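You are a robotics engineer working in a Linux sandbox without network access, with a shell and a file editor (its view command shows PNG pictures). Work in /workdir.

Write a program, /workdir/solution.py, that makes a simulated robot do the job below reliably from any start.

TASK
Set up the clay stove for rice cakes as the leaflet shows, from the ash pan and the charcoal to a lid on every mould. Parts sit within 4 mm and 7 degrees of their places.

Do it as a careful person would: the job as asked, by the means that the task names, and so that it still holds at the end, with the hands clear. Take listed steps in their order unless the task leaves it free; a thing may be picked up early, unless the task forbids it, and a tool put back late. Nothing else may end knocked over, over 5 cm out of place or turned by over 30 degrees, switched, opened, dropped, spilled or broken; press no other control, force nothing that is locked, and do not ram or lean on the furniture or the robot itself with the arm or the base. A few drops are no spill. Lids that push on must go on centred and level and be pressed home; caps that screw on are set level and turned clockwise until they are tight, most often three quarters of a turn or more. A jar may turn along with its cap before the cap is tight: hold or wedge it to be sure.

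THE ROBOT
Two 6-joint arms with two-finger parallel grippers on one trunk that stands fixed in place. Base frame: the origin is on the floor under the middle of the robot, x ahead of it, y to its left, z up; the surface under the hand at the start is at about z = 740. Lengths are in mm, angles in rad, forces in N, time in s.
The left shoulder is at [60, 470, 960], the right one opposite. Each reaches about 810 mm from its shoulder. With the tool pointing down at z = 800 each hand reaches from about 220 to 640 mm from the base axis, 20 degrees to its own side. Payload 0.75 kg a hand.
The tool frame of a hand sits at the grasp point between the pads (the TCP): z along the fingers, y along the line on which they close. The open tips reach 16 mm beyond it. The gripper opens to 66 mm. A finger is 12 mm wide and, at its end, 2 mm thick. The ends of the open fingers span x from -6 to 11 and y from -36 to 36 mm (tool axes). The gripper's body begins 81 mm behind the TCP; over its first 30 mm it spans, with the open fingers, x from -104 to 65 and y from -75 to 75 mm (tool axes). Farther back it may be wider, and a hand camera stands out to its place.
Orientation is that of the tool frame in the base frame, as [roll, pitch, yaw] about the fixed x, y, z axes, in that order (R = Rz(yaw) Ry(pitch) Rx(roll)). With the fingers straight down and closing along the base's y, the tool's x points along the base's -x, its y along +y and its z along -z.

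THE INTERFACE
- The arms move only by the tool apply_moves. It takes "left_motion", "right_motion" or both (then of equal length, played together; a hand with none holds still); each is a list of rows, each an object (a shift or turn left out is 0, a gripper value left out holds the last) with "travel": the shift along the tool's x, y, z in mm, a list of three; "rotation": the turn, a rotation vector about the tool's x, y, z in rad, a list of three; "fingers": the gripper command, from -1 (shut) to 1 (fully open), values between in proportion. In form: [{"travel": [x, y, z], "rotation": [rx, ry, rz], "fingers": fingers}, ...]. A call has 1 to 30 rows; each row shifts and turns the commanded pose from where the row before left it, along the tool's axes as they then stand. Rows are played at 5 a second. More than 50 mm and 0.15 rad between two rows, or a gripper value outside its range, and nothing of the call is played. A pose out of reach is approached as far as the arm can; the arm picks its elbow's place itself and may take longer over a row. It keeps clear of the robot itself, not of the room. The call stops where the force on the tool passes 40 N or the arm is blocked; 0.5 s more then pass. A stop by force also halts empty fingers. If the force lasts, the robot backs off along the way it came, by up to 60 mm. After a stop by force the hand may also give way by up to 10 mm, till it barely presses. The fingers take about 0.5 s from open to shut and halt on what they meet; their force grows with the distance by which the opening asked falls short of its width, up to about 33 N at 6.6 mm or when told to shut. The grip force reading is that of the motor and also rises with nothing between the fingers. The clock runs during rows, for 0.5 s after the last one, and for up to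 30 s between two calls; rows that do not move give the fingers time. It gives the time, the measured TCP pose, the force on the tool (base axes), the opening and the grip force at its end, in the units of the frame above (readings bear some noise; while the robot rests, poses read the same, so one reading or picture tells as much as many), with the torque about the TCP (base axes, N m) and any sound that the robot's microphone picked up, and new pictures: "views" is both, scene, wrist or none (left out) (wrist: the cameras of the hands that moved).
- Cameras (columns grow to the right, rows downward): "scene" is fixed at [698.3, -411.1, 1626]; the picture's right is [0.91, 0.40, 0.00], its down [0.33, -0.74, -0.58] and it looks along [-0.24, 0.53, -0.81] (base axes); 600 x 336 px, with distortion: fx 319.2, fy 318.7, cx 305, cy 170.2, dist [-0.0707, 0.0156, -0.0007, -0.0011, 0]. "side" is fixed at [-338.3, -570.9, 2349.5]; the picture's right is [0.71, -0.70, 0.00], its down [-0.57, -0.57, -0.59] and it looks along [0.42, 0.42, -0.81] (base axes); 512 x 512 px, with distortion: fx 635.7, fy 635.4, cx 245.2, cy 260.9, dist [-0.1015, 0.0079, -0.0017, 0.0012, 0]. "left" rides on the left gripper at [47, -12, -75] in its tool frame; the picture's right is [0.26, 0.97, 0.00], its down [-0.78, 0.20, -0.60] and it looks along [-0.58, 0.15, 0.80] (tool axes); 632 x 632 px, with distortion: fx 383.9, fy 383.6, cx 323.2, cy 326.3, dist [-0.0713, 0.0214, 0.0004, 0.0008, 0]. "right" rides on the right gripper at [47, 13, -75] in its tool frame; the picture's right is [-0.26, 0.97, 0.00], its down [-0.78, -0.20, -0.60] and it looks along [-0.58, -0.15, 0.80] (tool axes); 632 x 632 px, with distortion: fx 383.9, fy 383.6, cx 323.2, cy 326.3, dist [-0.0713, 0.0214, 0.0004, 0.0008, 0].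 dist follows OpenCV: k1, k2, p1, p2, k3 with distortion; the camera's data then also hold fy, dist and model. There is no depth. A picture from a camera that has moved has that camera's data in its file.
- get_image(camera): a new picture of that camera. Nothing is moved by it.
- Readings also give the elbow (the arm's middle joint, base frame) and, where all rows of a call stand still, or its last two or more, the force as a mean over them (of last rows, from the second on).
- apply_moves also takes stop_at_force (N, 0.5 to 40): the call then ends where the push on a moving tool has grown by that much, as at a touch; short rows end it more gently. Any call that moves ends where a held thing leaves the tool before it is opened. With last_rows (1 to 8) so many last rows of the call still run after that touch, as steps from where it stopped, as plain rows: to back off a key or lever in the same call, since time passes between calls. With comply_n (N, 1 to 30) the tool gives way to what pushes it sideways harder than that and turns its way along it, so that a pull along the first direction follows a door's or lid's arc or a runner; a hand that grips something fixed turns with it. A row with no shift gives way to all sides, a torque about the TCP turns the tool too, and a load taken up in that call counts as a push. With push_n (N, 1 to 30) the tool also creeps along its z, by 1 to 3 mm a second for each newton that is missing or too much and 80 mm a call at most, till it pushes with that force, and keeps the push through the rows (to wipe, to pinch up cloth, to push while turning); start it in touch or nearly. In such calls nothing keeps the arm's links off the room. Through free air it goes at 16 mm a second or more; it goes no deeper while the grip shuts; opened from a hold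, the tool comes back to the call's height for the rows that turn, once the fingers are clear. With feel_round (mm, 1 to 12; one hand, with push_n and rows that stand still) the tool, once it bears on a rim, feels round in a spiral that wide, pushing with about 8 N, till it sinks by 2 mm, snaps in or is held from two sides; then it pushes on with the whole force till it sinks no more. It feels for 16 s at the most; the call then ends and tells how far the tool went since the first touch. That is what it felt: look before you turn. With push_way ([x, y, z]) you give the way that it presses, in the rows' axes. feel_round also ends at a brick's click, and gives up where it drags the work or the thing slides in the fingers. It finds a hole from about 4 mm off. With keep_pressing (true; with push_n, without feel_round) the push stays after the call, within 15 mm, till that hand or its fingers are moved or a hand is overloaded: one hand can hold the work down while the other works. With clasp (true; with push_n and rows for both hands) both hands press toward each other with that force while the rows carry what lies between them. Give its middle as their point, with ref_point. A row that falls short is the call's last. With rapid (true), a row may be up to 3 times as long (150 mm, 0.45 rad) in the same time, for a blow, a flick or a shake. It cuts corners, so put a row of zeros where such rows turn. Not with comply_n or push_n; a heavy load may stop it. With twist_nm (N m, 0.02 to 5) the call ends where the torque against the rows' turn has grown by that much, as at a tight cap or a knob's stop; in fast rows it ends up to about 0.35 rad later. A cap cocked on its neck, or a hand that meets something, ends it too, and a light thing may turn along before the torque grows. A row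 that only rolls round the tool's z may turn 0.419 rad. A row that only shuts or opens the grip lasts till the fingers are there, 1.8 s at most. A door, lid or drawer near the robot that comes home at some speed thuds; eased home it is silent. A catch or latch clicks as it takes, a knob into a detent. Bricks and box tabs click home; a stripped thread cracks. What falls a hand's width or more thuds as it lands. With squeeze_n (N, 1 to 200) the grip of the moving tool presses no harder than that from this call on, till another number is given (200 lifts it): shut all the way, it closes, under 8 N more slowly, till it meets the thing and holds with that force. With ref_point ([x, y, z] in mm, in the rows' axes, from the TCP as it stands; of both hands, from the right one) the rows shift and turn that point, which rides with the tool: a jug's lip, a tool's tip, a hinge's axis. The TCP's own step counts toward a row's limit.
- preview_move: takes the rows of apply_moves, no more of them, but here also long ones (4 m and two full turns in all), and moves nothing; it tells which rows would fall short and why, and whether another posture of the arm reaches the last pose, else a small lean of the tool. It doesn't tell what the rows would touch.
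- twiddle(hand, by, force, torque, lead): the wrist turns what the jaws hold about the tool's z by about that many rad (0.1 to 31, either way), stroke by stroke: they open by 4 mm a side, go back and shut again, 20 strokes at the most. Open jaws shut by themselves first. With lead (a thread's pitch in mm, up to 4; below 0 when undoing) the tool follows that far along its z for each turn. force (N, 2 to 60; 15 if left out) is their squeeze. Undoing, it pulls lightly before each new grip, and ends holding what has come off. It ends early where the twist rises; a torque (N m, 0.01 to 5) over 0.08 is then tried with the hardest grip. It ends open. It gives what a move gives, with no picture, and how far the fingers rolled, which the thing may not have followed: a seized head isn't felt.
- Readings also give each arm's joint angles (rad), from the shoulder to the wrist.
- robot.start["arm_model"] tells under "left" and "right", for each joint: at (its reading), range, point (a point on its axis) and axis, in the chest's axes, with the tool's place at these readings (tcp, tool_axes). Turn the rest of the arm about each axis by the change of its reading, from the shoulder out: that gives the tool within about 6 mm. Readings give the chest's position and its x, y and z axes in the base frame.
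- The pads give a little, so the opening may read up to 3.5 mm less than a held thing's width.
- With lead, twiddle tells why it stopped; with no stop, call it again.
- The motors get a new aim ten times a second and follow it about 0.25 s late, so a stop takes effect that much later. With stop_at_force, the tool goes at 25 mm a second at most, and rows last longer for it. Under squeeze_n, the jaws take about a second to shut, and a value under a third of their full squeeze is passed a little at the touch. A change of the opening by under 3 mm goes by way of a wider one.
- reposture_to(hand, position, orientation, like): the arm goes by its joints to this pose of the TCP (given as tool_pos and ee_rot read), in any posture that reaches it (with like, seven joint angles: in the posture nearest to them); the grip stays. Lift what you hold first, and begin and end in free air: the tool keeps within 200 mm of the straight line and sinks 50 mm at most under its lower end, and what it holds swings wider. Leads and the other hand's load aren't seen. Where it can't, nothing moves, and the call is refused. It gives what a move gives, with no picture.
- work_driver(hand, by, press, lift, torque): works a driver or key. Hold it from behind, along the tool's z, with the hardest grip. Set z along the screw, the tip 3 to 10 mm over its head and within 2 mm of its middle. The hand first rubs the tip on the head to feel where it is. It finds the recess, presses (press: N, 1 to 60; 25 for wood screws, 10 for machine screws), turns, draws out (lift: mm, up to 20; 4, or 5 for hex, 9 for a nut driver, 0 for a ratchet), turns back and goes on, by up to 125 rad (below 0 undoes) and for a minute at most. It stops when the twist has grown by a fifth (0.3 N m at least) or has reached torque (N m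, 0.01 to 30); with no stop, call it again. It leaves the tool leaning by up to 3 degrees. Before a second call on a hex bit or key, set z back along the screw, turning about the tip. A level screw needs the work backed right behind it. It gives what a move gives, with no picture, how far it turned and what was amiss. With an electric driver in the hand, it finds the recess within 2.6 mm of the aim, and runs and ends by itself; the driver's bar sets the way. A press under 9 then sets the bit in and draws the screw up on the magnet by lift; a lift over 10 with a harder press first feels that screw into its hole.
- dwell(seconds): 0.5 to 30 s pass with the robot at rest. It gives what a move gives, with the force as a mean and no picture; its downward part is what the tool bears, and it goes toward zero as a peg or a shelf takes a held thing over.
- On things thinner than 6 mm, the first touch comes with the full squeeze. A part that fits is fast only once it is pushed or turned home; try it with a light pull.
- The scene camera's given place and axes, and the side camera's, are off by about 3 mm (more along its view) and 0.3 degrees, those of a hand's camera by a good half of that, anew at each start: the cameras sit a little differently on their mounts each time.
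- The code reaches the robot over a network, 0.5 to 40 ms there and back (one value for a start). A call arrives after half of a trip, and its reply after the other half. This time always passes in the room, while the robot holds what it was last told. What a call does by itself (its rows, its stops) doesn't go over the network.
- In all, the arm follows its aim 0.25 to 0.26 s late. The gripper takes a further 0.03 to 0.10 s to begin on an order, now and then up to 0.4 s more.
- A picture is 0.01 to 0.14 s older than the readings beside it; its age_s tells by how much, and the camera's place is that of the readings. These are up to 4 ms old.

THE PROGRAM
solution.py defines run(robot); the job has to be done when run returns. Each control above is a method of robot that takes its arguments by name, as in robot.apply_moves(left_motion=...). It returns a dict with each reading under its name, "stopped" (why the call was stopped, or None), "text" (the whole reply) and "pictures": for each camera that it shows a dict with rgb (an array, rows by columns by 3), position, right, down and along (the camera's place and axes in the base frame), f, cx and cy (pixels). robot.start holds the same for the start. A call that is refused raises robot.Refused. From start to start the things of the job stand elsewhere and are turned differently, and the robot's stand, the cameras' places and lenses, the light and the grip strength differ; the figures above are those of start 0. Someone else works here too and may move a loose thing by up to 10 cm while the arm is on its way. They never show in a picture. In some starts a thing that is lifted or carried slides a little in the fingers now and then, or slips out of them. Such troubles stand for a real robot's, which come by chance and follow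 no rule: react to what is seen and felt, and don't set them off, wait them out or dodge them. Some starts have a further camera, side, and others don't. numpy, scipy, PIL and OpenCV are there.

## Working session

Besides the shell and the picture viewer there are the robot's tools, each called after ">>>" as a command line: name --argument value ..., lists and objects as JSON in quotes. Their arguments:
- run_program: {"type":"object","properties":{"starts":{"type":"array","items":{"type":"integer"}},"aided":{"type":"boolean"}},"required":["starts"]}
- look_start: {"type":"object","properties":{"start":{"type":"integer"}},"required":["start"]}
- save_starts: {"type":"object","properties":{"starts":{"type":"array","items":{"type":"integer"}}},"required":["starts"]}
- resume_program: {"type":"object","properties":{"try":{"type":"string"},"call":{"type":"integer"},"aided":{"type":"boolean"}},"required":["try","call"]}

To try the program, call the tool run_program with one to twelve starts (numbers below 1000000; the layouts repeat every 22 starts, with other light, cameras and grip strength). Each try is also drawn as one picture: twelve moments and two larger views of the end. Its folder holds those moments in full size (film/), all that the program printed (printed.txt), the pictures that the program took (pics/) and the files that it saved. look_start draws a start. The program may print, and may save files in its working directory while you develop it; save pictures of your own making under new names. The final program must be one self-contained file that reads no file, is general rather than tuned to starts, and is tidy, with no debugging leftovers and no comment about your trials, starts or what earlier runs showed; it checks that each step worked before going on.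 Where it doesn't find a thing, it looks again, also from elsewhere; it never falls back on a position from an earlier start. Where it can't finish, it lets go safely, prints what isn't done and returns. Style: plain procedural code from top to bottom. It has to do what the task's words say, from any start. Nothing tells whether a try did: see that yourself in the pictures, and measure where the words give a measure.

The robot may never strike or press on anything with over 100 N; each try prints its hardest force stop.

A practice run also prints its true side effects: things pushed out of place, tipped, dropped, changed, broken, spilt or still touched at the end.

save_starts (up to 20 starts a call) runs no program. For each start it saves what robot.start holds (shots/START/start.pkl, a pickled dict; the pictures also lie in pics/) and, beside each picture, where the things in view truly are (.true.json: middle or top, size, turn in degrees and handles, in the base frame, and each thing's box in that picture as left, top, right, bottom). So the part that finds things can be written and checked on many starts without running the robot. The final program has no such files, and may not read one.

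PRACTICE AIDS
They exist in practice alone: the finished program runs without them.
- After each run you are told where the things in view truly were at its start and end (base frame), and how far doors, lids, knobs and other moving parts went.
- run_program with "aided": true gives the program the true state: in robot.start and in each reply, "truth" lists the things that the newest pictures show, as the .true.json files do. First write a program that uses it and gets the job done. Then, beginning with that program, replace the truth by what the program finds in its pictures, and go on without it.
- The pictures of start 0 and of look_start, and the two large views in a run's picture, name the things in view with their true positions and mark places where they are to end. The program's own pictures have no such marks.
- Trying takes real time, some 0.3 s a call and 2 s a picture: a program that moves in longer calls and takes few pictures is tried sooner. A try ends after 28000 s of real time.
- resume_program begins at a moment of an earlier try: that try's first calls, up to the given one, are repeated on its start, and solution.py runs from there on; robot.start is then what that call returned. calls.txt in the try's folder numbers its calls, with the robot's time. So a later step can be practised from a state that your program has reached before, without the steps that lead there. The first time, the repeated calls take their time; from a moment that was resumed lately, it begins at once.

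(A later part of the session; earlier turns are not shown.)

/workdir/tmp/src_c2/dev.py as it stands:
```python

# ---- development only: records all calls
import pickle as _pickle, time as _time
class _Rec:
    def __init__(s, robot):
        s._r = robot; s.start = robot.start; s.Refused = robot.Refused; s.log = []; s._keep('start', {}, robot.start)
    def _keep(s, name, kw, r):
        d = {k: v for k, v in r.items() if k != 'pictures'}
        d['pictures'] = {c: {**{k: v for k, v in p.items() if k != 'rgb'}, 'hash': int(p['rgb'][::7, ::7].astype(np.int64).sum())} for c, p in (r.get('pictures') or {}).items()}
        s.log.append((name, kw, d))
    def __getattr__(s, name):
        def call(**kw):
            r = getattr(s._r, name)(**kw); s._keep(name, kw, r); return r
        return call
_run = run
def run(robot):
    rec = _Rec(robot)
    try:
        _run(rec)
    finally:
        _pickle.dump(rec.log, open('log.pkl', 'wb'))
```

```bash
cd /workdir; cat src/p4_work.py
```

```text
# ---------------------------------------------------------------- going and looking

PARKED = {'left': frame((330, 620, 1040), hand_axes(20 * DEG, 0)), 'right': frame((310, -490, 1040), hand_axes(0, 0))}

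# Places on the table to look at, with the hand's heading and tilt in degrees.
SURVEY = [('left', 340, 560, 10, -12), ('left', 480, 350, -70, -8), ('left', 340, 150, 10, -15),
          ('right', 400, -80, 100, -10), ('right', 400, -260, 10, -12), ('right', 620, -130, 30, 0),
          ('right', 340, 60, 30, -10), ('right', 470, -400, -50, -8), ('left', 620, 200, -30, 0),
          ('left', 520, 580, 0, -10), ('left', 380, 800, 70, -10)]


def move(job, arm, poses, **options):
    if not follow(job, arm, poses, **options):
        raise Trouble(f'the {arm.name} arm was stopped: {job.reply["stopped"] or "out of reach"}')


def settle(job, arm, pose, within, tries=4):
    """Corrects the tool's place until it is that close across, and twice that close in height."""
    for _ in range(tries):
        if norm(miss(arm, pose) * [1, 1, 0.5]) < within:
            break
        move(job, arm, [pose])


def park(job, arm):
    if not arm.parked:
        move(job, arm, route(job, arm, PARKED[arm.name]))
        arm.parked = True


def go(job, arm, goal, **options):
    """Takes the tool to a pose in free air, with the other arm out of the way."""
    for each in job.arms:
        if each.adrift:
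            anchor(job, each)
        if each is not arm:
            park(job, each)
    move(job, arm, route(job, arm, goal), **options)


def look_from(job, arm, pose, seek=False):
    go(job, arm, pose, picture=True, opening=None if arm.held else OPEN)
    return look(job, arm, seek)


def look_at(job, target, distance, **choices):
    """Looks at a place with the arm that does so more easily."""
    views = [(best_view(job, arm, target, distance, **choices), arm) for arm in job.arms]
    best = easiest((view[0] + 15 * arm.parked, view[1], arm) for view, arm in views if view)
    return best and look_from(job, best[2], best[1], seek=True)


def survey(job):
    """Looks over the whole table, in up to three rounds, until the map has every part."""
    for shift, turn in ((0, 0), (-45, 35), (45, -35)):
        for name, x, y, heading, tilt in SURVEY:
            if lacking(job):
                arm = job.arms[name == 'right']
                look_from(job, arm, view_pose(arm, [x, y + shift, TABLE], 400, (heading + turn) * DEG, tilt * DEG), seek=True)


def take_stock(job):
    """Seeks the parts that have gone missing: first near where they were, then all over the table."""
    if any(thing.misses for thing in job.things):
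        for distance, headings in ((300, ROUND), (400, ROUND[3::6]), (240, ROUND[::6])):
            for thing in [thing for thing in job.things if thing.misses]:
                if thing.kind in lacking(job) and thing.misses:
                    look_at(job, spot(thing) + 100 * UP * (thing.kind == 'stove'), distance, headings=headings)
        survey(job)
    for thing in [thing for thing in job.things if thing.misses]:
        if thing.kind == 'stove':
            raise Trouble('the stove was not found again')
        forget(job, thing)


# ---------------------------------------------------------------- taking and setting down

def holding(arm):
    return bool(arm.held) and arm.plan.width - 6 < arm.opening < arm.plan.width + 5


def check_hold(job, arm):
    """Makes sure from the last picture that the part is still in the fingers."""
    if not holding(arm):
        raise Trouble(f'the {arm.held.kind} slipped out of the fingers')
    log('  hold', job, arm)


def carry(job, arm, poses, **options):
    """Moves the held part, and looks at it and at what lies ahead."""
    move(job, arm, poses, picture=True, **options)
    look(job, arm)
    check_hold(job, arm)


def take(job, plan):
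    """Looks at the part from close by, takes it and lifts it."""
    arm, thing, how = plan.arm, plan.thing, HANDLING[plan.thing.kind]
    planned = pick_pose(thing, plan.hold, plan.heading)
    view = look_from(job, arm, within_reach(arm, backed_off(planned, how.distance)))
    pose = pick_pose(thing, plan.hold, plan.heading)
    log('take', job, arm, plan)
    if thing.seen is not view:
        thing.misses += 1
        raise Trouble(f'the {thing.kind} is not where it was seen')
    if norm(pose[:3, 3] - planned[:3, 3]) > 15:
        raise Trouble(f'the {thing.kind} has moved')
    above = backed_off(pose, 22)
    move(job, arm, line(tool(arm), above, 30), opening=how.opening)
    settle(job, arm, above, 2.0)
    move(job, arm, line(above, pose, 12), touching=True)
    if miss(arm, pose)[2] > 4:
        loosen(job, thing, 8, 5 * DEG)
        raise Trouble(f'the fingers landed on the {thing.kind}')
    settle(job, arm, pose, 1.6, 2)
    taken_at = tool(arm)
    grip(job, arm, 0)
    if not plan.width - 5 < arm.opening < plan.width + 3:
        loosen(job, thing, 8, 5 * DEG)
        raise Trouble(f'the fingers missed the {thing.kind}')
    arm.grasp = inv(taken_at) @ pose @ inv(plan.hold)
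    arm.grasp[1, 3] = inv(plan.hold)[1, 3]
    arm.held, arm.plan = thing, plan
    forget(job, thing)
    carry(job, arm, line(tool(arm), shifted(pose, 0 if thing.kind == 'pan' and thing.base else 35 * UP), 14))


def on_table(pose):
    return frame([*pose[:2, 3], TABLE], upright(pose)[:3, :3])


def let_go(job, arm, base=None):
    """Opens the fingers and puts the part on the map where it was."""
    kind, pose = arm.held.kind, tool(arm) @ arm.grasp
    arm.held = None
    grip(job, arm, min(arm.plan.width + 12, OPEN))
    if base:
        return remember(job, kind, inv(place(base)) @ pose, [2.5] * 3 + [2 / RADIUS[kind]] * 3, base, 1)
    return remember(job, kind, on_table(pose), ON_TABLE * [3, 3, 1, 1, 1, 0.05], None, 1)


def step_back(job, arm, distance):
    """Draws the open hand off what it has set down, and looks at it."""
    start = tool(arm)
    clear = shifted(start, 16 * UP)
    move(job, arm, line(start, clear, 12), touching=True)
    move(job, arm, line(clear, within_reach(arm, backed_off(clear, distance - 16)), 30), picture=True, opening=OPEN)
    return look(job, arm)


def set_aside(job, arm, target, turn):
    """Sets the held part down on the table."""
    kind = arm.held.kind

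    def pose_at(height):
        return shifted(upright(target, turn) @ inv(arm.grasp), height * UP)

    look_from(job, arm, within_reach(arm, pose_at(35)))
    check_hold(job, arm)
    move(job, arm, line(tool(arm), pose_at(0), 10), touching=True)
    let_go(job, arm)
    step_back(job, arm, HANDLING[kind].distance)


def shift_part(job, plan):
    take(job, plan)
    set_aside(job, plan.arm, plan.target, plan.turn)


def set_in(job, plan, seat):
    """Carries the held part over its seat, looks at both, and lowers it in."""
    arm, entry = plan.arm, seat.entry

    def pose_at(height):
        return shifted(upright(seat_pose(job, seat), plan.turn) @ inv(arm.grasp), height * UP)

    look_from(job, arm, within_reach(arm, pose_at(entry + 25)))
    check_hold(job, arm)
    carry(job, arm, line(tool(arm), pose_at(entry), 14))
    settle(job, arm, pose_at(entry), 1.2)
    move(job, arm, line(pose_at(entry), pose_at(4), 7))
    settle(job, arm, pose_at(4), 0.8, 3)
    log('  above', np.round(miss(arm, pose_at(4)), 1))
    move(job, arm, [pose_at(1), pose_at(-1.5)], touching=True)
    log('  down', np.round(miss(arm, pose_at(0)), 1))
    thing = let_go(job, arm, stove_of(job))
    step_back(job, arm, HANDLING[seat.kind].distance)
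    return thing


def note_fall(job, arm):
    """Puts a part that has slipped out on the map below the hand, to be sought there."""
    kind, stove, pose = arm.held.kind, stove_of(job), upright(tool(arm) @ arm.grasp)
    on_stove = inv(stove.pose) @ pose
    if norm(on_stove[:2, 3]) < (182 if kind == 'pan' else 120):
        on_stove[2, 3] = LEVEL.get(kind, 5)
        fallen = remember(job, kind, on_stove, [6, 6, 5, 0.1, 0.1, 0.1], stove)
    else:
        fallen = remember(job, kind, on_table(pose), ON_TABLE * [8, 8, 1, 1, 1, 0.1])
    fallen.misses, arm.held = 1, None


def recover(job):
    """After a trouble, empties both hands and lifts them clear."""
    for arm in job.arms:
        if not arm.parked:
            arm.failed_at.append(tool(arm))
        if arm.held and not holding(arm):
            note_fall(job, arm)
        if not arm.held and arm.opening < 30:
            grip(job, arm, 36)
        if tool(arm)[2, 3] < TABLE + 220:
            follow(job, arm, line(tool(arm), within_reach(arm, backed_off(tool(arm), 45)), 15), touching=True)
        if arm.held:
            here, kind = (tool(arm) @ arm.grasp)[:3, 3], arm.held.kind
            spots = free_spots(job, kind, lambda point: norm(point - here))[:40]
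            drops = [(best_drop(job, arm, kind, inv(arm.grasp), pose), pose) for pose in spots]
            best = easiest((drop[0] + 0.3 * norm(pose[:3, 3] - here), pose, drop[1]) for drop, pose in drops if drop)
            if not best:
                raise Trouble(f'there is no room to put the {kind} down')
            set_aside(job, arm, best[1], best[2])


# ---------------------------------------------------------------- the stove and the ash pan

PAN_HOME = frame([0, -73.5, 7.7])
PAN_NOSE = np.array([0.0, 77.0, 0.0])

# The pan's way in, as the distance from home and the height of its nose over the sill: to where the
# camera sees the doorway over it, up to the wall, through the doorway, and home.
PAN_DOWN = [(140, 45), (128, 16), (128, -3)]
PAN_AIMED = [(126, 2.3), (122, 2.3), (119, 2.3)]
PAN_THROUGH = [(115, 2.3), (112, 1.8), (109, 1), (105, 0), (101, 0)]
PAN_PATH = [(140, 45), (128, 0), (100, 0), (60, 0), (30, 0), (0, 0)]

# Dragged by its rim, the stove turns about a point this far beyond its middle, and trails the hand.
DRAG_PIVOT, DRAG_LAG = 75.0, 3 * DEG


def stove_of(job):
    return parts(job, 'stove')[0]


def find_doorway(job):
    """The notches give the stove's turn but for half a round. A look at its wall settles that."""
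    for distance in (270, 320, 230):
        stove, options = stove_of(job), []
        for flip in (0, np.pi):
            pose = upright(stove.pose, flip)
            headings = bearing(pose[:3, 1]) + np.array([-40, -20, 0, 20, 40]) * DEG
            for arm in job.arms:
                view = best_view(job, arm, carried(pose, [0, -110, 35]), distance, headings, (15, 25))
                options += [(view[0], view[1], arm, flip)] if view else []
        if not options:
            continue
        _, pose, arm, flip = easiest(options)
        view = look_from(job, arm, pose)
        pose = inv(camera(arm)) @ upright(stove.pose, flip)
        score = match(view, np.r_[JAMBS, LINTEL], pose)
        log('door', flip, round(score, 2))
        if stove.seen is view and in_sight(view, JAMBS, pose).mean() > 0.7 and not 0.25 < score < 0.4:
            if (score > 0.3) == bool(flip):
                turn_half_round(job, stove)
            return
    raise Trouble("the stove's opening was not found")


def pan_drawn(out, rise, side=0):
    """The pan's pose from its home, that far drawn out and raised. Its handle goes up as it comes out."""
    dip = 2 * DEG * np.clip((out - 15) / 50, 0, 1)
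    return frame(PAN_NOSE + [side, -out, rise], rot_x(-dip)) @ frame(-PAN_NOSE)


def pan_way(job, arm, kind, hold, target, *ignored):
    """The effort of sliding the pan home along its own axis, or None."""
    poses = [target @ pan_drawn(out, rise) for out, rise in PAN_PATH]
    outline = np.vstack([carried(pose, np.vstack(HULLS['pan'])) for pose in poses])
    if gaps(outline, rings_besides(job, stove_of(job), *ignored)).min() < 0:
        return None
    return easiest([(effort(arm, [pose @ hold for pose in poses[:2] + poses[3::2]], 24, rings_besides(job, *ignored)), 0.0)])


def in_pans_way(job, stove_pose):
    """The small parts that stand in front of the stove's opening."""
    small = parts(job, 'mould') + parts(job, 'lid')
    return [thing for thing in small if box(80, -345, 0)(*carried(inv(stove_pose), spot(thing))[:2])]


def turn_wanted(job):
    """The turn of the stove after which an arm can slide the pan in with room to spare."""
    stove, pan = stove_of(job), parts(job, 'pan')[0]
    turns = np.arange(-180, 180, 5) * DEG
    efforts = np.full(len(turns), np.inf)
    for arm in job.arms:
        for tilt in TILTS[3:5]:
            hold = pinch(*HANDLING['pan'].holds[0][:2], tilt)
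            extra = tilt / DEG + (0 if best_pick(job, arm, pan, hold) else 30)
            for i, turn in enumerate(turns):
                crowd = in_pans_way(job, upright(stove.pose, turn))
                found = pan_way(job, arm, 'pan', hold, upright(stove.pose, turn) @ PAN_HOME, pan, *crowd)
                efforts[i] = min(efforts[i], found[0] + extra + 30 * len(crowd)) if found else efforts[i]
    options = [(efforts[len(turns) // 2] - 20, 0.0)]
    for spread in (0, 1, 2):
        worst = np.max([np.roll(efforts, step) for step in range(-spread, spread + 1)], 0)
        options += zip(worst + 40 * (2 - spread) + 0.3 * np.abs(turns) / DEG, turns)
    if not easiest(options):
        raise Trouble('there is no room to slide the pan in')
    log('turn wanted', np.round(np.array(easiest(options)) / [1, DEG]), 'now', np.round(options[0][0] + 20))
    return easiest(options)[1]


def turn_stove(job, by):
    """Pinches the stove's rim and drags it round by one stroke, keeping it near its first place."""
    stove, options = stove_of(job), []
    rings, centre = rings_besides(job, stove), spot(stove)
    for angle in ROUND[np.abs(np.sin(ROUND)) > 0.3]:
        out = place(stove)[:3, :3] @ way(angle)
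        after = spun(stove.pose, centre - DRAG_PIVOT * out, by)[:3, 3]
        astray = norm(after[:2] - job.stove_home) + max(after[0] - job.stove_home[0] - 15, 0)
        crowding = max(150 - gaps(after[None] + 5 * UP, rings)[0], 0)
        for arm in job.arms:
            for side in (-1, 1):
                for tilt in (0, 15 * DEG):
                    hold = pinch(120 * way(angle) + 118 * UP, angle + side * np.pi / 2, tilt)
                    poses = [spun(stove.pose @ hold, centre - DRAG_PIVOT * out, by * share) for share in (0, 0.5, 1)]
                    cost = effort(arm, poses + [backed_off(poses[0], 50)], 36, rings) + 15 * arm.parked + tilt / DEG
                    options.append((cost + astray + 2 * crowding, arm, hold, out))
    if not easiest(options):
        raise Trouble("the stove's rim is out of reach")
    _, arm, hold, out = easiest(options)
    if look_from(job, arm, within_reach(arm, backed_off(stove.pose @ hold, 110))) is not stove.seen:
        log('stove not seen before pinch', job, arm)
    start = stove.pose @ hold
    move(job, arm, line(tool(arm), backed_off(start, 16), 30), opening=36)
    settle(job, arm, backed_off(start, 16), 2.0)
    move(job, arm, line(tool(arm), start, 8), touching=True)
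    grip(job, arm, 0)
    stove.misses = 1
    if not 7 < arm.opening < 17:
        raise Trouble("the fingers missed the stove's rim")
    start, pivot, before = tool(arm), spot(stove) - DRAG_PIVOT * out, stove.pose
    arc_poses = [spun(start, pivot, by * share) for share in eased(int(abs(by) / (3.5 * DEG)) + 2)]
    dragged = follow(job, arm, arc_poses, touching=True)
    stove.pose = on_table(tool(arm) @ inv(start) @ stove.pose)
    loosen(job, stove, 10, 6 * DEG)
    if dragged:
        move(job, arm, [tool(arm)], touching=True)
    grip(job, arm, 40)
    move(job, arm, line(tool(arm), within_reach(arm, shifted(tool(arm), 50 * UP)), 20))
    take_stock(job)
    log('drag', np.round(by / DEG), 'turned', np.round(step_of(stove_of(job).pose @ inv(before))[5] / DEG, 1), 'shift', np.round(rot_z(-bearing(out)) @ (stove_of(job).pose - before)[:3, 3])[:2], 'from home', np.round(spot(stove_of(job))[:2] - job.stove_home))


def make_way_for_pan(job):
    """Turns the stove's opening toward free table, and moves small parts that stand before it."""
    for _ in range(9):
        turn = turn_wanted(job)
        if not turn:
            break
        strokes = np.ceil(abs(turn) / (36 * DEG))
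        turn_stove(job, turn / strokes + DRAG_LAG * np.sign(turn))
    stove = stove_of(job)
    for thing in in_pans_way(job, stove.pose):
        spots = free_spots(job, thing.kind, lambda point: norm(point - spot(thing)))
        spots = [pose for pose in spots if not box(110, -380, 0)(*carried(inv(stove.pose), pose[:3, 3])[:2])]
        ways = fetches(job, thing)
        best = easiest(filter(None, (plan_move(job, ways, pose) for pose in spots[:6])))
        if best:
            shift_part(job, best[1])


def slide_in(job, plan, seat):
    """Aims the held pan at the doorway by sight, and slides it home. Where it is held up, it aims anew."""
    arm, stove = plan.arm, stove_of(job)

    def pose_at(out, rise, side=0):
        return seat_pose(job, seat) @ pan_drawn(out, rise, side) @ inv(arm.grasp)

    def nose():
        side, along, rise = carried(inv(seat_pose(job, seat)) @ tool(arm) @ arm.grasp, PAN_NOSE) - PAN_NOSE
        return Record(out=-along, rise=rise, side=side)

    if not plan.thing.base:
        look_from(job, arm, pose_at(*PAN_DOWN[0]))
        check_hold(job, arm)
        move(job, arm, line(tool(arm), pose_at(*PAN_DOWN[1]), 14))
    for side, higher in ((0, 0), (0, 0), (0, -1.5), (1.5, 0), (-1.5, 0), (0, 1.5), (3, 0), (-3, 0)):
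        if nose().out < 105:
            break
        move(job, arm, [pose_at(126, nose().rise, nose().side)], touching=True)
        carry(job, arm, line(tool(arm), pose_at(*PAN_DOWN[2]), 10))
        for _ in range(3):
            for i, (out, rise) in enumerate(PAN_AIMED):
                (carry if i else move)(job, arm, [pose_at(out, rise + higher, side)])
                log('  nose', np.round(list(vars(nose()).values()), 1))
            if abs(nose().side - side) < 1 and abs(nose().rise - rise - higher) < 1.3:
                break
        move(job, arm, [pose_at(out, rise + higher, side) for out, rise in PAN_THROUGH], touching=True, picture=True)
        log('  in', side, higher, np.round(list(vars(nose()).values()), 1), job.reply[arm.name + '_force'])
        loosen(job, stove, *((3, 1.5 * DEG) if nose().out > 105 else (0, 0)))
    if nose().out > 105:
        raise Trouble('the pan did not go into the opening')
    start = nose().out
    move(job, arm, [pose_at(start - (start + 3) * share, 0) for share in eased(int(start / 12) + 2)], touching=True)
    log('  home', np.round(list(vars(nose()).values()), 1), job.reply[arm.name + '_force'])
    thing = let_go(job, arm, stove)
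    loosen(job, stove, 3, 2 * DEG)
    out = shifted(tool(arm), -45 * tool(arm)[:3, 2])
    move(job, arm, line(tool(arm), out, 15), touching=True)
    move(job, arm, line(out, backed_off(out, 50), 30), picture=True, opening=OPEN)
    look(job, arm)
    return thing
```

```bash
cd /workdir; cat src/p5_main.py src/devlog.py src/dev.py
```

```text
# ---------------------------------------------------------------- the job

def list_seats():
    """The places to fill, in the leaflet's order. Each lies on the stove or on the part in another."""
    def seat(kind, under, pose, entry):
        return Record(kind=kind, under=under, pose=pose, entry=entry, part=None)

    plate = seat('plate', None, frame(LEVEL['plate'] * UP), 15)
    moulds = [seat('mould', plate, frame(hole + (LEVEL['mould'] - LEVEL['plate']) * UP), 16) for hole in HOLES]
    lids = [seat('lid', mould, frame((LEVEL['lid'] - LEVEL['mould']) * UP), 10) for mould in moulds]
    return [seat('pan', None, PAN_HOME, 0), seat('basket', None, frame(LEVEL['basket'] * UP), 13), plate] + moulds + lids


def seat_pose(job, seat):
    return upright(place(seat.under.part if seat.under else stove_of(job))) @ seat.pose


def misfit(job, thing, seat):
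    """How far the part is from its seat, as a share of the 4 mm and 7 degrees allowed.

    The plate is judged at its holes, as their places depend on its turn.
    """
    off = inv(seat_pose(job, seat)) @ place(thing)
    turn = 0 if is_round(thing.kind) else wrap(bearing(off[:3, 0]), np.pi)
    shift = norm(off[:3, 3] * [1, 1, 0.7]) + 67 * abs(turn) * (thing.kind == 'plate')
    log('  sits', thing.kind, np.round(off[:3, 3], 1), 'lean', round(lean_of(off) / DEG, 1), 'turn', round(turn / DEG, 1), job, thing.seen and thing.seen.arm, thing)
    return max(shift / 4, max(abs(turn), lean_of(off)) / (7 * DEG))


def claim(job, seat, allowed):
    """Gives the seat to a part that was seen to sit in it, if there is one."""
    for thing in parts(job, seat.kind):
        if thing.base and thing.seen and not thing.seated and not thing.misses and misfit(job, thing, seat) < allowed:
            seat.part, thing.seated = thing, True
            return True
    return False


def choose(job, seat):
    """A plan that brings a loose part to the seat or, if no arm can, to a spot from which one can."""
    drop, target = pan_way if seat.kind == 'pan' else best_drop, seat_pose(job, seat)
    worker = min(job.arms, key=lambda arm: norm(arm.shoulder - target[:3, 3]))
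    loose = sorted((thing for thing in parts(job, seat.kind) if not thing.seated),
                   key=lambda thing: norm(spot(thing) - worker.shoulder) - 1000 * bool(thing.base))
    tilts = TILTS[3:7] if seat.kind == 'pan' else TILTS[:6]
    for thing in loose:
        best = plan_move(job, ways_to_take(job, thing, tilts, False), target, drop)
        if best:
            return best[1], True
    for thing in loose:
        ways, options = fetches(job, thing), []
        giver = easiest(ways)[1].arm if ways else worker
        spots = free_spots(job, thing.kind, lambda point: norm(point - giver.shoulder) ** 4 + norm(point - worker.shoulder) ** 4, thing)
        for pose in [on_table(target @ pan_drawn(135, 0))] * (seat.kind == 'pan') + spots:
            first = len(options) < 4 and plan_move(job, ways, pose)
            moved = Record(kind=thing.kind, pose=pose, base=None)
            then = Record(arms=job.arms, things=[moved if other is thing else other for other in job.things])
            onward = first and plan_move(then, ways_to_take(then, moved, tilts, False), target, drop)
            options += [(first[0] + 2 * onward[0], first[1])] if onward else []
        if options:
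            return easiest(options)[1], False
    raise Trouble(f'no arm can bring a {seat.kind} to its place')


def try_to_fill(job, seat, allowed):
    take_stock(job)
    if claim(job, seat, allowed):
        return
    if all(thing.seated for thing in parts(job, seat.kind)):
        survey(job)
    if seat.kind == 'pan' and not any(thing.base for thing in job.things):
        make_way_for_pan(job)
    plan, direct = choose(job, seat)
    if not direct:
        return shift_part(job, plan)
    if seat.kind == 'pan':
        look_from(job, plan.arm, plan.target @ pan_drawn(*PAN_PATH[0]) @ plan.hold)
        log('rehearse', job, plan.arm)
    take(job, plan)
    thing = (slide_in if seat.kind == 'pan' else set_in)(job, plan, seat)
    thing.misses = int(not thing.seen)
    take_stock(job)
    claim(job, seat, allowed)


def fill(job, seat):
    """Works at a seat until a part is seen to sit in it, asking less of it at each try."""
    job.kind = seat.kind
    for allowed in np.linspace(0.5 if seat.kind == 'plate' else 0.7, 0.95, 8):
        try:
            try_to_fill(job, seat, allowed)
        except Trouble as trouble:
            print(trouble)
            recover(job)
        if seat.part:
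            return
    raise Trouble(f'no {seat.kind} could be seated')


def set_up(job):
    for seat in job.seats:
        if not seat.part:
            fill(job, seat)
            for below in job.seats:
                if below.part and (below.kind, seat.kind) == ('basket', 'plate') or (below is seat.under and seat.kind == 'lid'):
                    below.part.covered = True
    look_at(job, spot(stove_of(job)) + 130 * UP, 260)
    for arm in job.arms:
        park(job, arm)


def run(robot):
    job = Record(robot=robot, arms=[new_arm('left'), new_arm('right')], things=[], seats=list_seats(), kind=None,
                 doubt=np.diag(np.tile(ERROR_SPREAD, 2) ** 2))
    note(job, robot.start)
    for arm in job.arms:
        arm.command = ideal_joints(arm, read_pose(job, arm))
        take_view(job, arm)
    survey(job)
    job.stove_home = spot(stove_of(job))[:2]
    job.field = cv2.convexHull(np.float32([spot(thing)[:2] for thing in job.things]))
    find_doorway(job)
    set_up(job)

# ---- development log
_lines = []
def log(*words):
    out = []; job = next((w for w in words if hasattr(w, 'things')), None)
    for w in words:
        if w is job or w is None: continue
        if hasattr(w, 'shoulder'):
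            out.append(w.name[0].upper() + ' t%d' % round(np.arccos(min(1, -tool(w)[2, 2])) / DEG))
            if w.held: out.append('%s %s op %.1f' % (np.round(step_of(w.plan.hold @ w.grasp) / [1, 1, 1, DEG, DEG, DEG], 1), 'S%.2f' % w.held.found.support if w.held.seen is w.view else 'UNSEEN', w.opening))
            out.append('[' + ' '.join(t.kind[:2] + '%d' % (100 * t.found.support) for t in job.things if t.seen is w.view and (t.base or t.kind == 'stove')) + ']')
            out.append('miss:' + ','.join(t.kind for t in job.things if t.misses) if any(t.misses for t in job.things) else '')
        elif hasattr(w, 'heading'): out.append('%s %s %s clock %d' % (w.thing.kind, np.round(spot(w.thing)).astype(int), 'S%.2f' % w.thing.found.support if w.thing.seen is w.arm.view else 'UNSEEN', job.reply['clock']))
        elif hasattr(w, 'kind'): out.append('S%.2f' % w.found.support if w.seen else 'UNSEEN')
        else: out.append(str(w))
    _emit(' '.join(o for o in out if o))
_emit = print

# ---- development only: records all calls
import pickle as _pickle, copy as _copy, os as _os
np.set_printoptions(suppress=True, linewidth=200)
class _Rec:
    def __init__(s, robot):
        s._r = robot; s.start = robot.start; s.Refused = robot.Refused; s.log = []; s.states = {}; s._keep('start', {}, robot.start)
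    def _keep(s, name, kw, r):
        d = {k: v for k, v in r.items() if k != 'pictures'}
        d['pictures'] = {c: {**{k: v for k, v in p.items() if k != 'rgb'}, 'hash': int(p['rgb'][::7, ::7].astype(np.int64).sum())} for c, p in (r.get('pictures') or {}).items()}
        s.log.append((name, kw, d))
    def __getattr__(s, name):
        def call(**kw):
            r = getattr(s._r, name)(**kw); s._keep(name, kw, r); return r
        return call
def _emit(text):
    open('dev.txt', 'a').write('%d %s\n' % (len(_rec.log) - 1, text))
_print = print
def print(*words):
    _emit('!! ' + ' '.join(map(str, words))); _print(*words)
class _Pick(_pickle.Pickler):
    def persistent_id(s, o):
        return 'x' if o is _rec or (isinstance(o, Record) and (hasattr(o, 'layers') or hasattr(o, 'on_edge'))) or (isinstance(o, dict) and 'pictures' in o) else None
class _Unpick(_pickle.Unpickler):
    def persistent_load(s, p): return None
_try_to_fill = try_to_fill
def try_to_fill(job, seat, *a):
    import io
    f = io.BytesIO(); _Pick(f).dump(job); _rec.states[len(_rec.log) - 1] = f.getvalue()
    _try_to_fill(job, seat, *a)
_run = run
def run(robot):
    global _rec
    _rec = _Rec(robot)
    try:
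        if robot.start['clock'] > 1:
            job = _Unpick(open('/workdir/tmp/resume.pkl', 'rb')).load(); job.robot = _rec; note(job, robot.start)
            _rec.states[0] = open('/workdir/tmp/resume.pkl', 'rb').read()
            set_up(job)
        else:
            _run(_rec)
    finally:
        _pickle.dump(_rec.log, open('log.pkl', 'wb')); _pickle.dump(_rec.states, open('states.pkl', 'wb'))
        _print('clock', _rec.log[-1][2]['clock'], 'calls', len(_rec.log))
```

```bash
cd /workdir; cat src/p2_vision.py | head -300
```

```text
# ---------------------------------------------------------------- shapes

# Picture layers in which edges are sought: redness, paleness and blackness.
CLAY, LIGHT, BLACK = range(3)
FAR, ALL, NEAR = -1, 0, 1


def arc(layer, radius, height, inside=1, side=ALL, centre=(0, 0), count=48):
    """Edge points on a circle, as rows of place, direction, facing and layer.

    The layer is higher to the left of the direction. A point shows where it faces the camera.
    """
    out = np.array([way(a) for a in (np.arange(count) + 0.5) * 2 * np.pi / count])
    facing = out * side if side else np.tile(UP, (count, 1))
    return np.c_[radius * out + [*centre, height], inside * np.cross(UP, out), facing, np.full(count, layer)]


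def bar(layer, start, end, count, facing=UP):
    places = np.linspace(start, end, count)
    direction = (places[-1] - places[0]) / norm(places[-1] - places[0])
    return np.c_[places, np.tile([*direction, *facing, layer], (count, 1))]


def both_sides(edge, axis):
    flip = np.where(np.arange(3) == axis, -1, 1)
    return np.r_[edge, edge * np.r_[flip, -flip, flip, 1]]


def clear_of_lugs(edge):
    return edge[np.abs(edge[:, 1]) > 21]


def hole_arcs(layer, radius, height, side):
    return np.vstack([arc(layer, radius, height, -1, side, hole[:2], 20) for hole in HOLES])


def outline(*edges):
    """Edges in one table, with their number in a last column."""
    return np.vstack([np.c_[edge, np.full(len(edge), i)] for i, edge in enumerate(edges)])


def block(xs, ys, zs):
    return np.array([(x, y, z) for x in xs for y in ys for z in zs], float)


def drum(x, y, radius, heights):
    return np.array([radius * way(a) + [x, y, z] for z in heights for a in np.arange(24) * np.pi / 12])


# Each part is described from the middle of its underside. The stove's opening faces -y, its
# notches and the plate's lugs lie on x, and the pan's handle points along -y.
HOLES = [np.zeros(3)] + [67.1 * way((30 + 60 * i) * DEG) for i in range(6)]
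NOTCHES = both_sides(both_sides(bar(CLAY, (116, 18, 120.6), (124, 18, 120.6), 5), 0), 1)
JAMBS = both_sides(bar(CLAY, (36.5, -105.4, 33), (36.5, -105.4, 11), 14, (0, -1, 0)), 0)
LINTEL = arc(CLAY, 111, 34.5, 1, NEAR, count=144)[101:115]
PAN_ENDS = [bar(LIGHT, (-28, 74.2, 20.8), (28, 74.2, 20.8), 12), bar(LIGHT, (30, -37.9, 31.5), (-30, -37.9, 31.5), 12),
            both_sides(bar(CLAY, (6.8, -73, 23), (6.8, -48, 23), 7, (-1, 0, 0)), 0),
            both_sides(bar(CLAY, (6.3, -73, 9), (6.3, -48, 9), 7, (1, 0, 0)), 0),
            bar(CLAY, (-4, -77.4, 10.5), (4, -77.4, 10.5), 5, (0, -1, 0))]
BASKET_TOP = [arc(LIGHT, 52.7, 32, -1), arc(LIGHT, 8.6, 56.5, count=16)]
EDGES = {
    'stove': outline(clear_of_lugs(arc(CLAY, 126.7, 119.4, 1, FAR, count=120)),
                     clear_of_lugs(arc(CLAY, 114.6, 120.8, -1, NEAR, count=96)),
                     clear_of_lugs(arc(CLAY, 114.1, 111.9, -1, FAR, count=96)),
                     arc(CLAY, 122.5, 82.5, -1, NEAR, count=72), arc(CLAY, 124.8, 95.2, 1, NEAR, count=72),
                     arc(CLAY, 108.6, 0, 1, NEAR), NOTCHES, JAMBS, LINTEL),
    'pan': outline(both_sides(bar(LIGHT, (32, 70, 23), (32, -30, 23), 18), 0), *PAN_ENDS),
    'basket': outline(arc(BLACK, 53.6, 0, 1, NEAR), arc(LIGHT, 54.8, 32.2, 1, NEAR), *BASKET_TOP),
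    'plate': outline(clear_of_lugs(arc(CLAY, 110.7, 10.6, 1, FAR, count=64)),
                     clear_of_lugs(arc(CLAY, 110.5, 0.4, 1, NEAR, count=64)),
                     hole_arcs(CLAY, 24, 10.6, NEAR), hole_arcs(CLAY, 24.2, 0.9, FAR),
                     both_sides(both_sides(bar(CLAY, (124, 14.7, 10.7), (113, 14.7, 10.7), 5, (0, -1, 0)), 0), 1),
                     both_sides(both_sides(bar(CLAY, (124, 14.2, 0.5), (113, 14.2, 0.5), 5, (0, 1, 0)), 0), 1)),
    'mould': outline(arc(CLAY, 24.4, 22.5, -1, NEAR), arc(CLAY, 28.7, 22, 1, FAR), arc(CLAY, 28.3, 13.5, 1, NEAR)),
    'lid': outline(arc(CLAY, 28.9, 8.6, 1, FAR), arc(CLAY, 28.9, 6, 1, NEAR)),
}
EDGES_AT_STOVE = {
    'pan': outline(both_sides(bar(CLAY, (35.1, 74, 23.6), (35.1, 20, 23.6), 14), 0),
                   bar(CLAY, (-30, 77, 22.3), (30, 77, 22.3), 14),
                   both_sides(bar(CLAY, (41.6, -38, 30), (41.6, -38, 8), 7, (0, -1, 0)), 0), *PAN_ENDS),
    'basket': outline(arc(LIGHT, 54.8, 32.2), *BASKET_TOP),
    'plate': outline(hole_arcs(LIGHT, 23.9, 10.9, NEAR), hole_arcs(LIGHT, 24.1, 11, FAR)),
    'lid': outline(arc(LIGHT, 28.9, 9)),
}

# Upright rings that fill each part: middle x and y, inner and outer radius, bottom and top.
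SOLIDS = {
    'stove': [(0, 0, 0, 107, 0, 8), (0, 0, 0, 109.5, 8, 45), (0, 0, 88, 114, 45, 62), (0, 0, 96, 120, 62, 82),
              (0, 0, 101, 123, 82, 110), (0, 0, 115, 125.5, 110, 118)],
    'pan': [(0, 45, 0, 46, 0, 23), (0, -8, 0, 48, 0, 30), (0, -60, 0, 16, 0, 23)],
    'basket': [(0, 0, 0, 55, 0, 32), (0, 0, 0, 9, 32, 56)],
    'plate': [(0, 0, 0, 110.5, 0, 10.5), (113, 0, 0, 17, 0, 10.5), (-113, 0, 0, 17, 0, 10.5)],
    'mould': [(0, 0, 0, 28, 12.5, 22.5), (0, 0, 0, 21, 0, 12.5)],
    'lid': [(0, 0, 0, 29, 6, 9), (0, 0, 0, 21, 0, 13), (0, 0, 0, 9, 13, 34)],
}

# Convex pieces that cover each part.
HULLS = {kind: [drum(x, y, outer, heights) for x, y, _, outer, *heights in SOLIDS[kind]] for kind in SOLIDS}
HULLS['pan'] = [block((-35, 0, 35), (-10, 20, 50, 77), (0, 22)), block((-42, -20, 20, 42), (-39, -36), (0, 32)),
                block((-35, 35), (-36, -10), (23,)), block((-6, 6), (-78, -60, -39), (8, 23))]
RADIUS = {'stove': 126.5, 'pan': 80.0, 'basket': 55.0, 'plate': 127.0, 'mould': 28.0, 'lid': 29.0}
MASS = {'stove': 0.0, 'pan': 0.15, 'basket': 0.2, 'plate': 0.5, 'mould': 0.03, 'lid': 0.03}
COUNT = {'stove': 1, 'plate': 1, 'basket': 1, 'pan': 1, 'mould': 7, 'lid': 7}

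# The middle of the pads' working ends, in the tool's frame.
PAD = np.array([3.0, 0.0, 11.0])


def finger_edges(opening):
    half = opening / 2
    return outline(both_sides(bar(BLACK, (-3.2, half + 0.4, 10.9), (-18.5, half + 4.6, -31.3), 14), 1),
                   both_sides(bar(BLACK, (13.1, half + 11.8, -8.7), (8.5, half + 3.6, 12.5), 12), 1),
                   both_sides(bar(BLACK, (5.0, half, 15.6), (0.8, half, 15.6), 6), 1))


def finger_corners(opening, side):
    corners = np.array([(-2, -0.3, 16), (8.3, -0.3, 16), (8.3, 2.7, 16), (14, 13, -10), (-11, 2.2, -10),
                        (-23, 5.4, -43), (-29, 7, -58), (25, 5, -43), (23, 26, -40), (-40, 45, -55)])
    return (corners + [0, opening / 2, 0]) * [1, side, 1]


def solids_of(things):
    rings = [np.r_[carried(place(thing), [x, y, low])[:2], inner, outer, place(thing)[2, 3] + [low, high]]
             for thing in things for x, y, inner, outer, low, high in SOLIDS[thing.kind]]
    return np.array(rings).reshape(-1, 6)


def hidden_by(rings, points, eye):
    """Which points the rings hide from the eye."""
    run = (eye - points)[:, None]
    rise = np.copysign(np.maximum(np.abs(run[..., 2]), 1), run[..., 2])
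    low, high = np.sort([(rings[:, i] - points[:, 2:]) / rise for i in (4, 5)], 0)
    low, high = np.maximum(low, np.minimum(1.5 / np.abs(rise), 0.04)), np.minimum(high, 1)
    start, run = points[:, None, :2] - rings[:, :2], run[..., :2]
    closest = np.clip(-(start * run).sum(2) / ((run * run).sum(2) + 1e-9), low, high)
    near, first, last = (norm(start + run * share[..., None], axis=2) for share in (closest, low, high))
    return ((high > low) & (near < rings[:, 3] + 0.7) & (np.maximum(first, last) > rings[:, 2])).any(1)


# ---------------------------------------------------------------- pictures

def project(view, points):
    lens = view.lens
    depth = np.maximum(points[..., 2], 1)
    x, y = points[..., 0] / depth, points[..., 1] / depth
    k1, k2, p1, p2 = lens['dist'][:4]
    r2 = np.minimum(x * x + y * y, 3)
    gain = 1 + k1 * r2 + k2 * r2 * r2
    return np.stack([lens['f'] * (x * gain + 2 * p1 * x * y + p2 * (r2 + 2 * x * x)) + lens['cx'],
                     lens['fy'] * (y * gain + p1 * (r2 + 2 * y * y) + 2 * p2 * x * y) + lens['cy']], -1)


def sample(image, pixels):
    pixels = pixels.astype(np.float32)
    return cv2.remap(image, pixels[..., 0], pixels[..., 1], cv2.INTER_LINEAR)


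def shadow(view, points):
    """The pixels that a convex thing covers, given its points in the camera's frame."""
    hull = cv2.convexHull(np.clip(project(view, points), -3000, 3000).astype(np.int32))
    return cv2.fillConvexPoly(np.zeros_like(view.free), hull, 1)


def blank_out(view, pixels):
    view.free &= 1 - cv2.dilate(pixels, cv2.getStructuringElement(cv2.MORPH_ELLIPSE, (9, 9)))


def take_view(job, arm):
    """The hand camera's last picture, white balanced and split into layers."""
    picture = job.reply['pictures'][arm.name]
    rgb = cv2.GaussianBlur(picture['rgb'].astype(np.float32), (0, 0), 0.7)
    pixels = rgb[:len(rgb) * 2 // 3:4, ::4].reshape(-1, 3)
    plain = pixels[(pixels.min(1) > 80) & (pixels.max(1) < 1.6 * pixels.min(1))]
    if len(plain) > 0.1 * len(pixels):
        arm.white = np.median(plain, 0)
    rgb *= 170 / arm.white
    red = rgb[..., 0]
    view = Record(arm=arm, lens=picture, rgb=rgb, layers=np.dstack([red - rgb[..., 2], rgb[..., 1:].mean(2), -np.minimum(red, 110)]))
    view.slopes = [cv2.GaussianBlur(cv2.Sobel(view.layers, -1, 1 - i, i, scale=1 / 8), (0, 0), 1.2) for i in (0, 1)]
    view.free = np.pad(np.ones((red.shape[0] - 10, red.shape[1] - 10), np.uint8), 5)
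    if arm.mount is None:
        axes = Rotation.from_matrix(np.array([picture['right'], picture['down'], picture['along']]).T)
        arm.mount = inv(read_pose(job, arm)) @ frame(picture['position'], axes.as_matrix())
    if not arm.mount_known and arm.opening > 60:
        found = fit(view, finger_edges(arm.opening), inv(arm.mount), np.diag([1.5] * 3 + [0.2 * DEG] * 3) ** 2, 3.5)
        if found.support > 0.8:
            arm.mount, arm.mount_known = inv(found.pose), True
    for side in (-1, 1):
        blank_out(view, shadow(view, carried(inv(arm.mount), finger_corners(arm.opening, side))))
    return view


def camera(arm):
    return tool(arm) @ arm.mount


def in_sight(view, edges, pose):
    """Which edge points face the camera and fall on the free part of the picture."""
    toward = inv(pose)[:3, 3] - edges[:, :3]
    points = carried(pose, edges[:, :3])
    facing = (toward * edges[:, 6:9]).sum(1) > 0
    return facing & (points[:, 2] > 20) & (sample(view.free, project(view, points)[None])[0] > 0)


def edge_marks(view, edges, pose):
    """Pixels of the edge points, their uphill normals, and how a step of the part moves them."""
    points = carried(pose, edges[:, :3])
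    pixels = project(view, points)
    moves = np.stack([(project(view, points + 0.1 * axis) - pixels) / 0.1 for axis in pose[:3, :3].T], 1)
    along = (moves * edges[:, 3:6, None]).sum(1)
    normals = along[:, ::-1] * [1, -1] / (norm(along, axis=1)[:, None] + 1e-9)
    pull = (moves * normals[:, None]).sum(2)
    return pixels, normals, np.c_[pull, np.cross(edges[:, :3], pull)]


def pick_layer(values, edges):
    return values[np.arange(len(edges)), ..., edges[:, 9].astype(int)]


def seek_edges(view, edges, pixels, normals, reach):
    """Distance along each normal to the best edge, and how steep that edge is."""
    steps = np.arange(-np.ceil(reach) - 2, np.ceil(reach) + 3)
    profile = pick_layer(sample(view.layers, pixels[:, None] + steps[:, None] * normals[:, None]), edges)
    slope = (profile[:, 2:] - profile[:, :-2]) / 2
    before, here, after = slope[:, :-2], slope[:, 1:-1], slope[:, 2:]
    peaks = np.where((here >= before) & (here > after), here, 0)
    best = np.arange(len(edges)), (np.sqrt(np.maximum(peaks, 0)) * np.exp(-(steps[2:-2] / reach) ** 2)).argmax(1)
    fine = (before - after)[best] / np.minimum(2 * (before - 2 * here + after)[best], -1e-6)
    return steps[2:-2][best[1]] + np.clip(fine, -1, 1), peaks[best]


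def best_shift(view, edges, pixels, normals, reach):
    """The shift in the picture that lays the edge points on the most edges."""
    steps = np.linspace(-reach, reach, 2 * int(min(reach / 1.5, 14)) + 1)
    shifts = np.stack(np.meshgrid(steps, steps), -1).reshape(-1, 2)
    moved = pixels[:, None] + shifts
    slope = sum(pick_layer(sample(view.slopes[i], moved), edges) * normals[:, i:i + 1] for i in (0, 1))
    return shifts[(np.tanh(slope / 8).mean(0) - 0.08 * (norm(shifts, axis=1) / reach) ** 2).argmax()]


def fit(view, edges, guess, doubt, slack):
    """Fits edges to the picture, from a pose in the camera's frame that may be some mm off.

    Gives the pose, the step that leads there from the guess, the doubt that is left, and the
    share of the edge points that lie on an edge of the picture.
    """
    groups = np.eye(int(edges[:, 10].max()) + 1)[edges[:, 10].astype(int)]
    pixels, normals, pulls = edge_marks(view, edges, guess)
    scale = view.lens['f'] / np.median(carried(guess, edges[:, :3])[:, 2])
    reach = np.clip(slack * scale, 3, 45)
    offsets = normals @ best_shift(view, edges, pixels, normals, reach)
    prior = np.zeros((6 + groups.shape[1],) * 2)
    prior[:6, :6] = inv(doubt)
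    prior[6:, 6:] = np.eye(groups.shape[1]) / (0.3 ** 2 + (0.2 * scale) ** 2)
    step = np.linalg.solve(pulls.T @ pulls / 4 + prior[:6, :6], pulls.T @ offsets / 4)
    close = max(1.2, 0.45 * scale)
    for share in (0.6, 0.4, 0.25, 0.15, 0, 0):
        width = max(reach * share, 2.2 * close)
        pixels, normals, pulls = edge_marks(view, edges, guess @ nudge(step))
        offsets, steepness = seek_edges(view, edges, pixels, normals, width)
        terms, wanted, rest = np.c_[pulls, groups], offsets + pulls @ step, offsets
        for _ in range(3):
            weights = np.clip((steepness - 1.5) / 4, 0, 1) / (1 + (rest / (0.4 * width)) ** 2) ** 2 / (0.25 * width) ** 2
            knowledge = terms.T * weights @ terms + prior
            solution = np.linalg.solve(knowledge, terms.T * weights @ wanted)
            rest = wanted - terms @ solution
        step = solution[:6]
    on_edge = (steepness > 2.5) & (np.abs(wanted - pulls @ step) < 1.5 * close) & (np.abs(rest) < close)
    return Record(pose=guess @ nudge(step), step=step, doubt=inv(knowledge)[:6, :6], support=on_edge.mean(),
                  surprise=step @ prior[:6, :6] @ step, edges=edges, on_edge=on_edge)


# ---------------------------------------------------------------- the map

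# One Kalman filter holds the errors of both arms and six numbers for each part at rest.
# A part that has been put into the stove has its pose relative to the stove.
ON_TABLE = np.array([1, 1, 0.2, 0.15 * DEG, 0.15 * DEG, 1])
IN_HAND = np.array([1.5, 0.7, 1.5, 1.5 * DEG, 3 * DEG, 1.5 * DEG])
ENOUGH_SUPPORT = {'stove': 0.55, 'pan': 0.6, 'basket': 0.5, 'plate': 0.6, 'mould': 0.62, 'lid': 0.62}


def place(thing):
    return place(thing.base) @ thing.pose if thing.base else thing.pose


def spot(thing):
    return place(thing)[:3, 3]


def parts(job, kind):
    return [thing for thing in job.things if thing.kind == kind]


def slots(job, thing):
    return 2 * ERRORS + 6 * [other is thing for other in job.things].index(True) + np.arange(6)


def arm_slots(job, arm):
```

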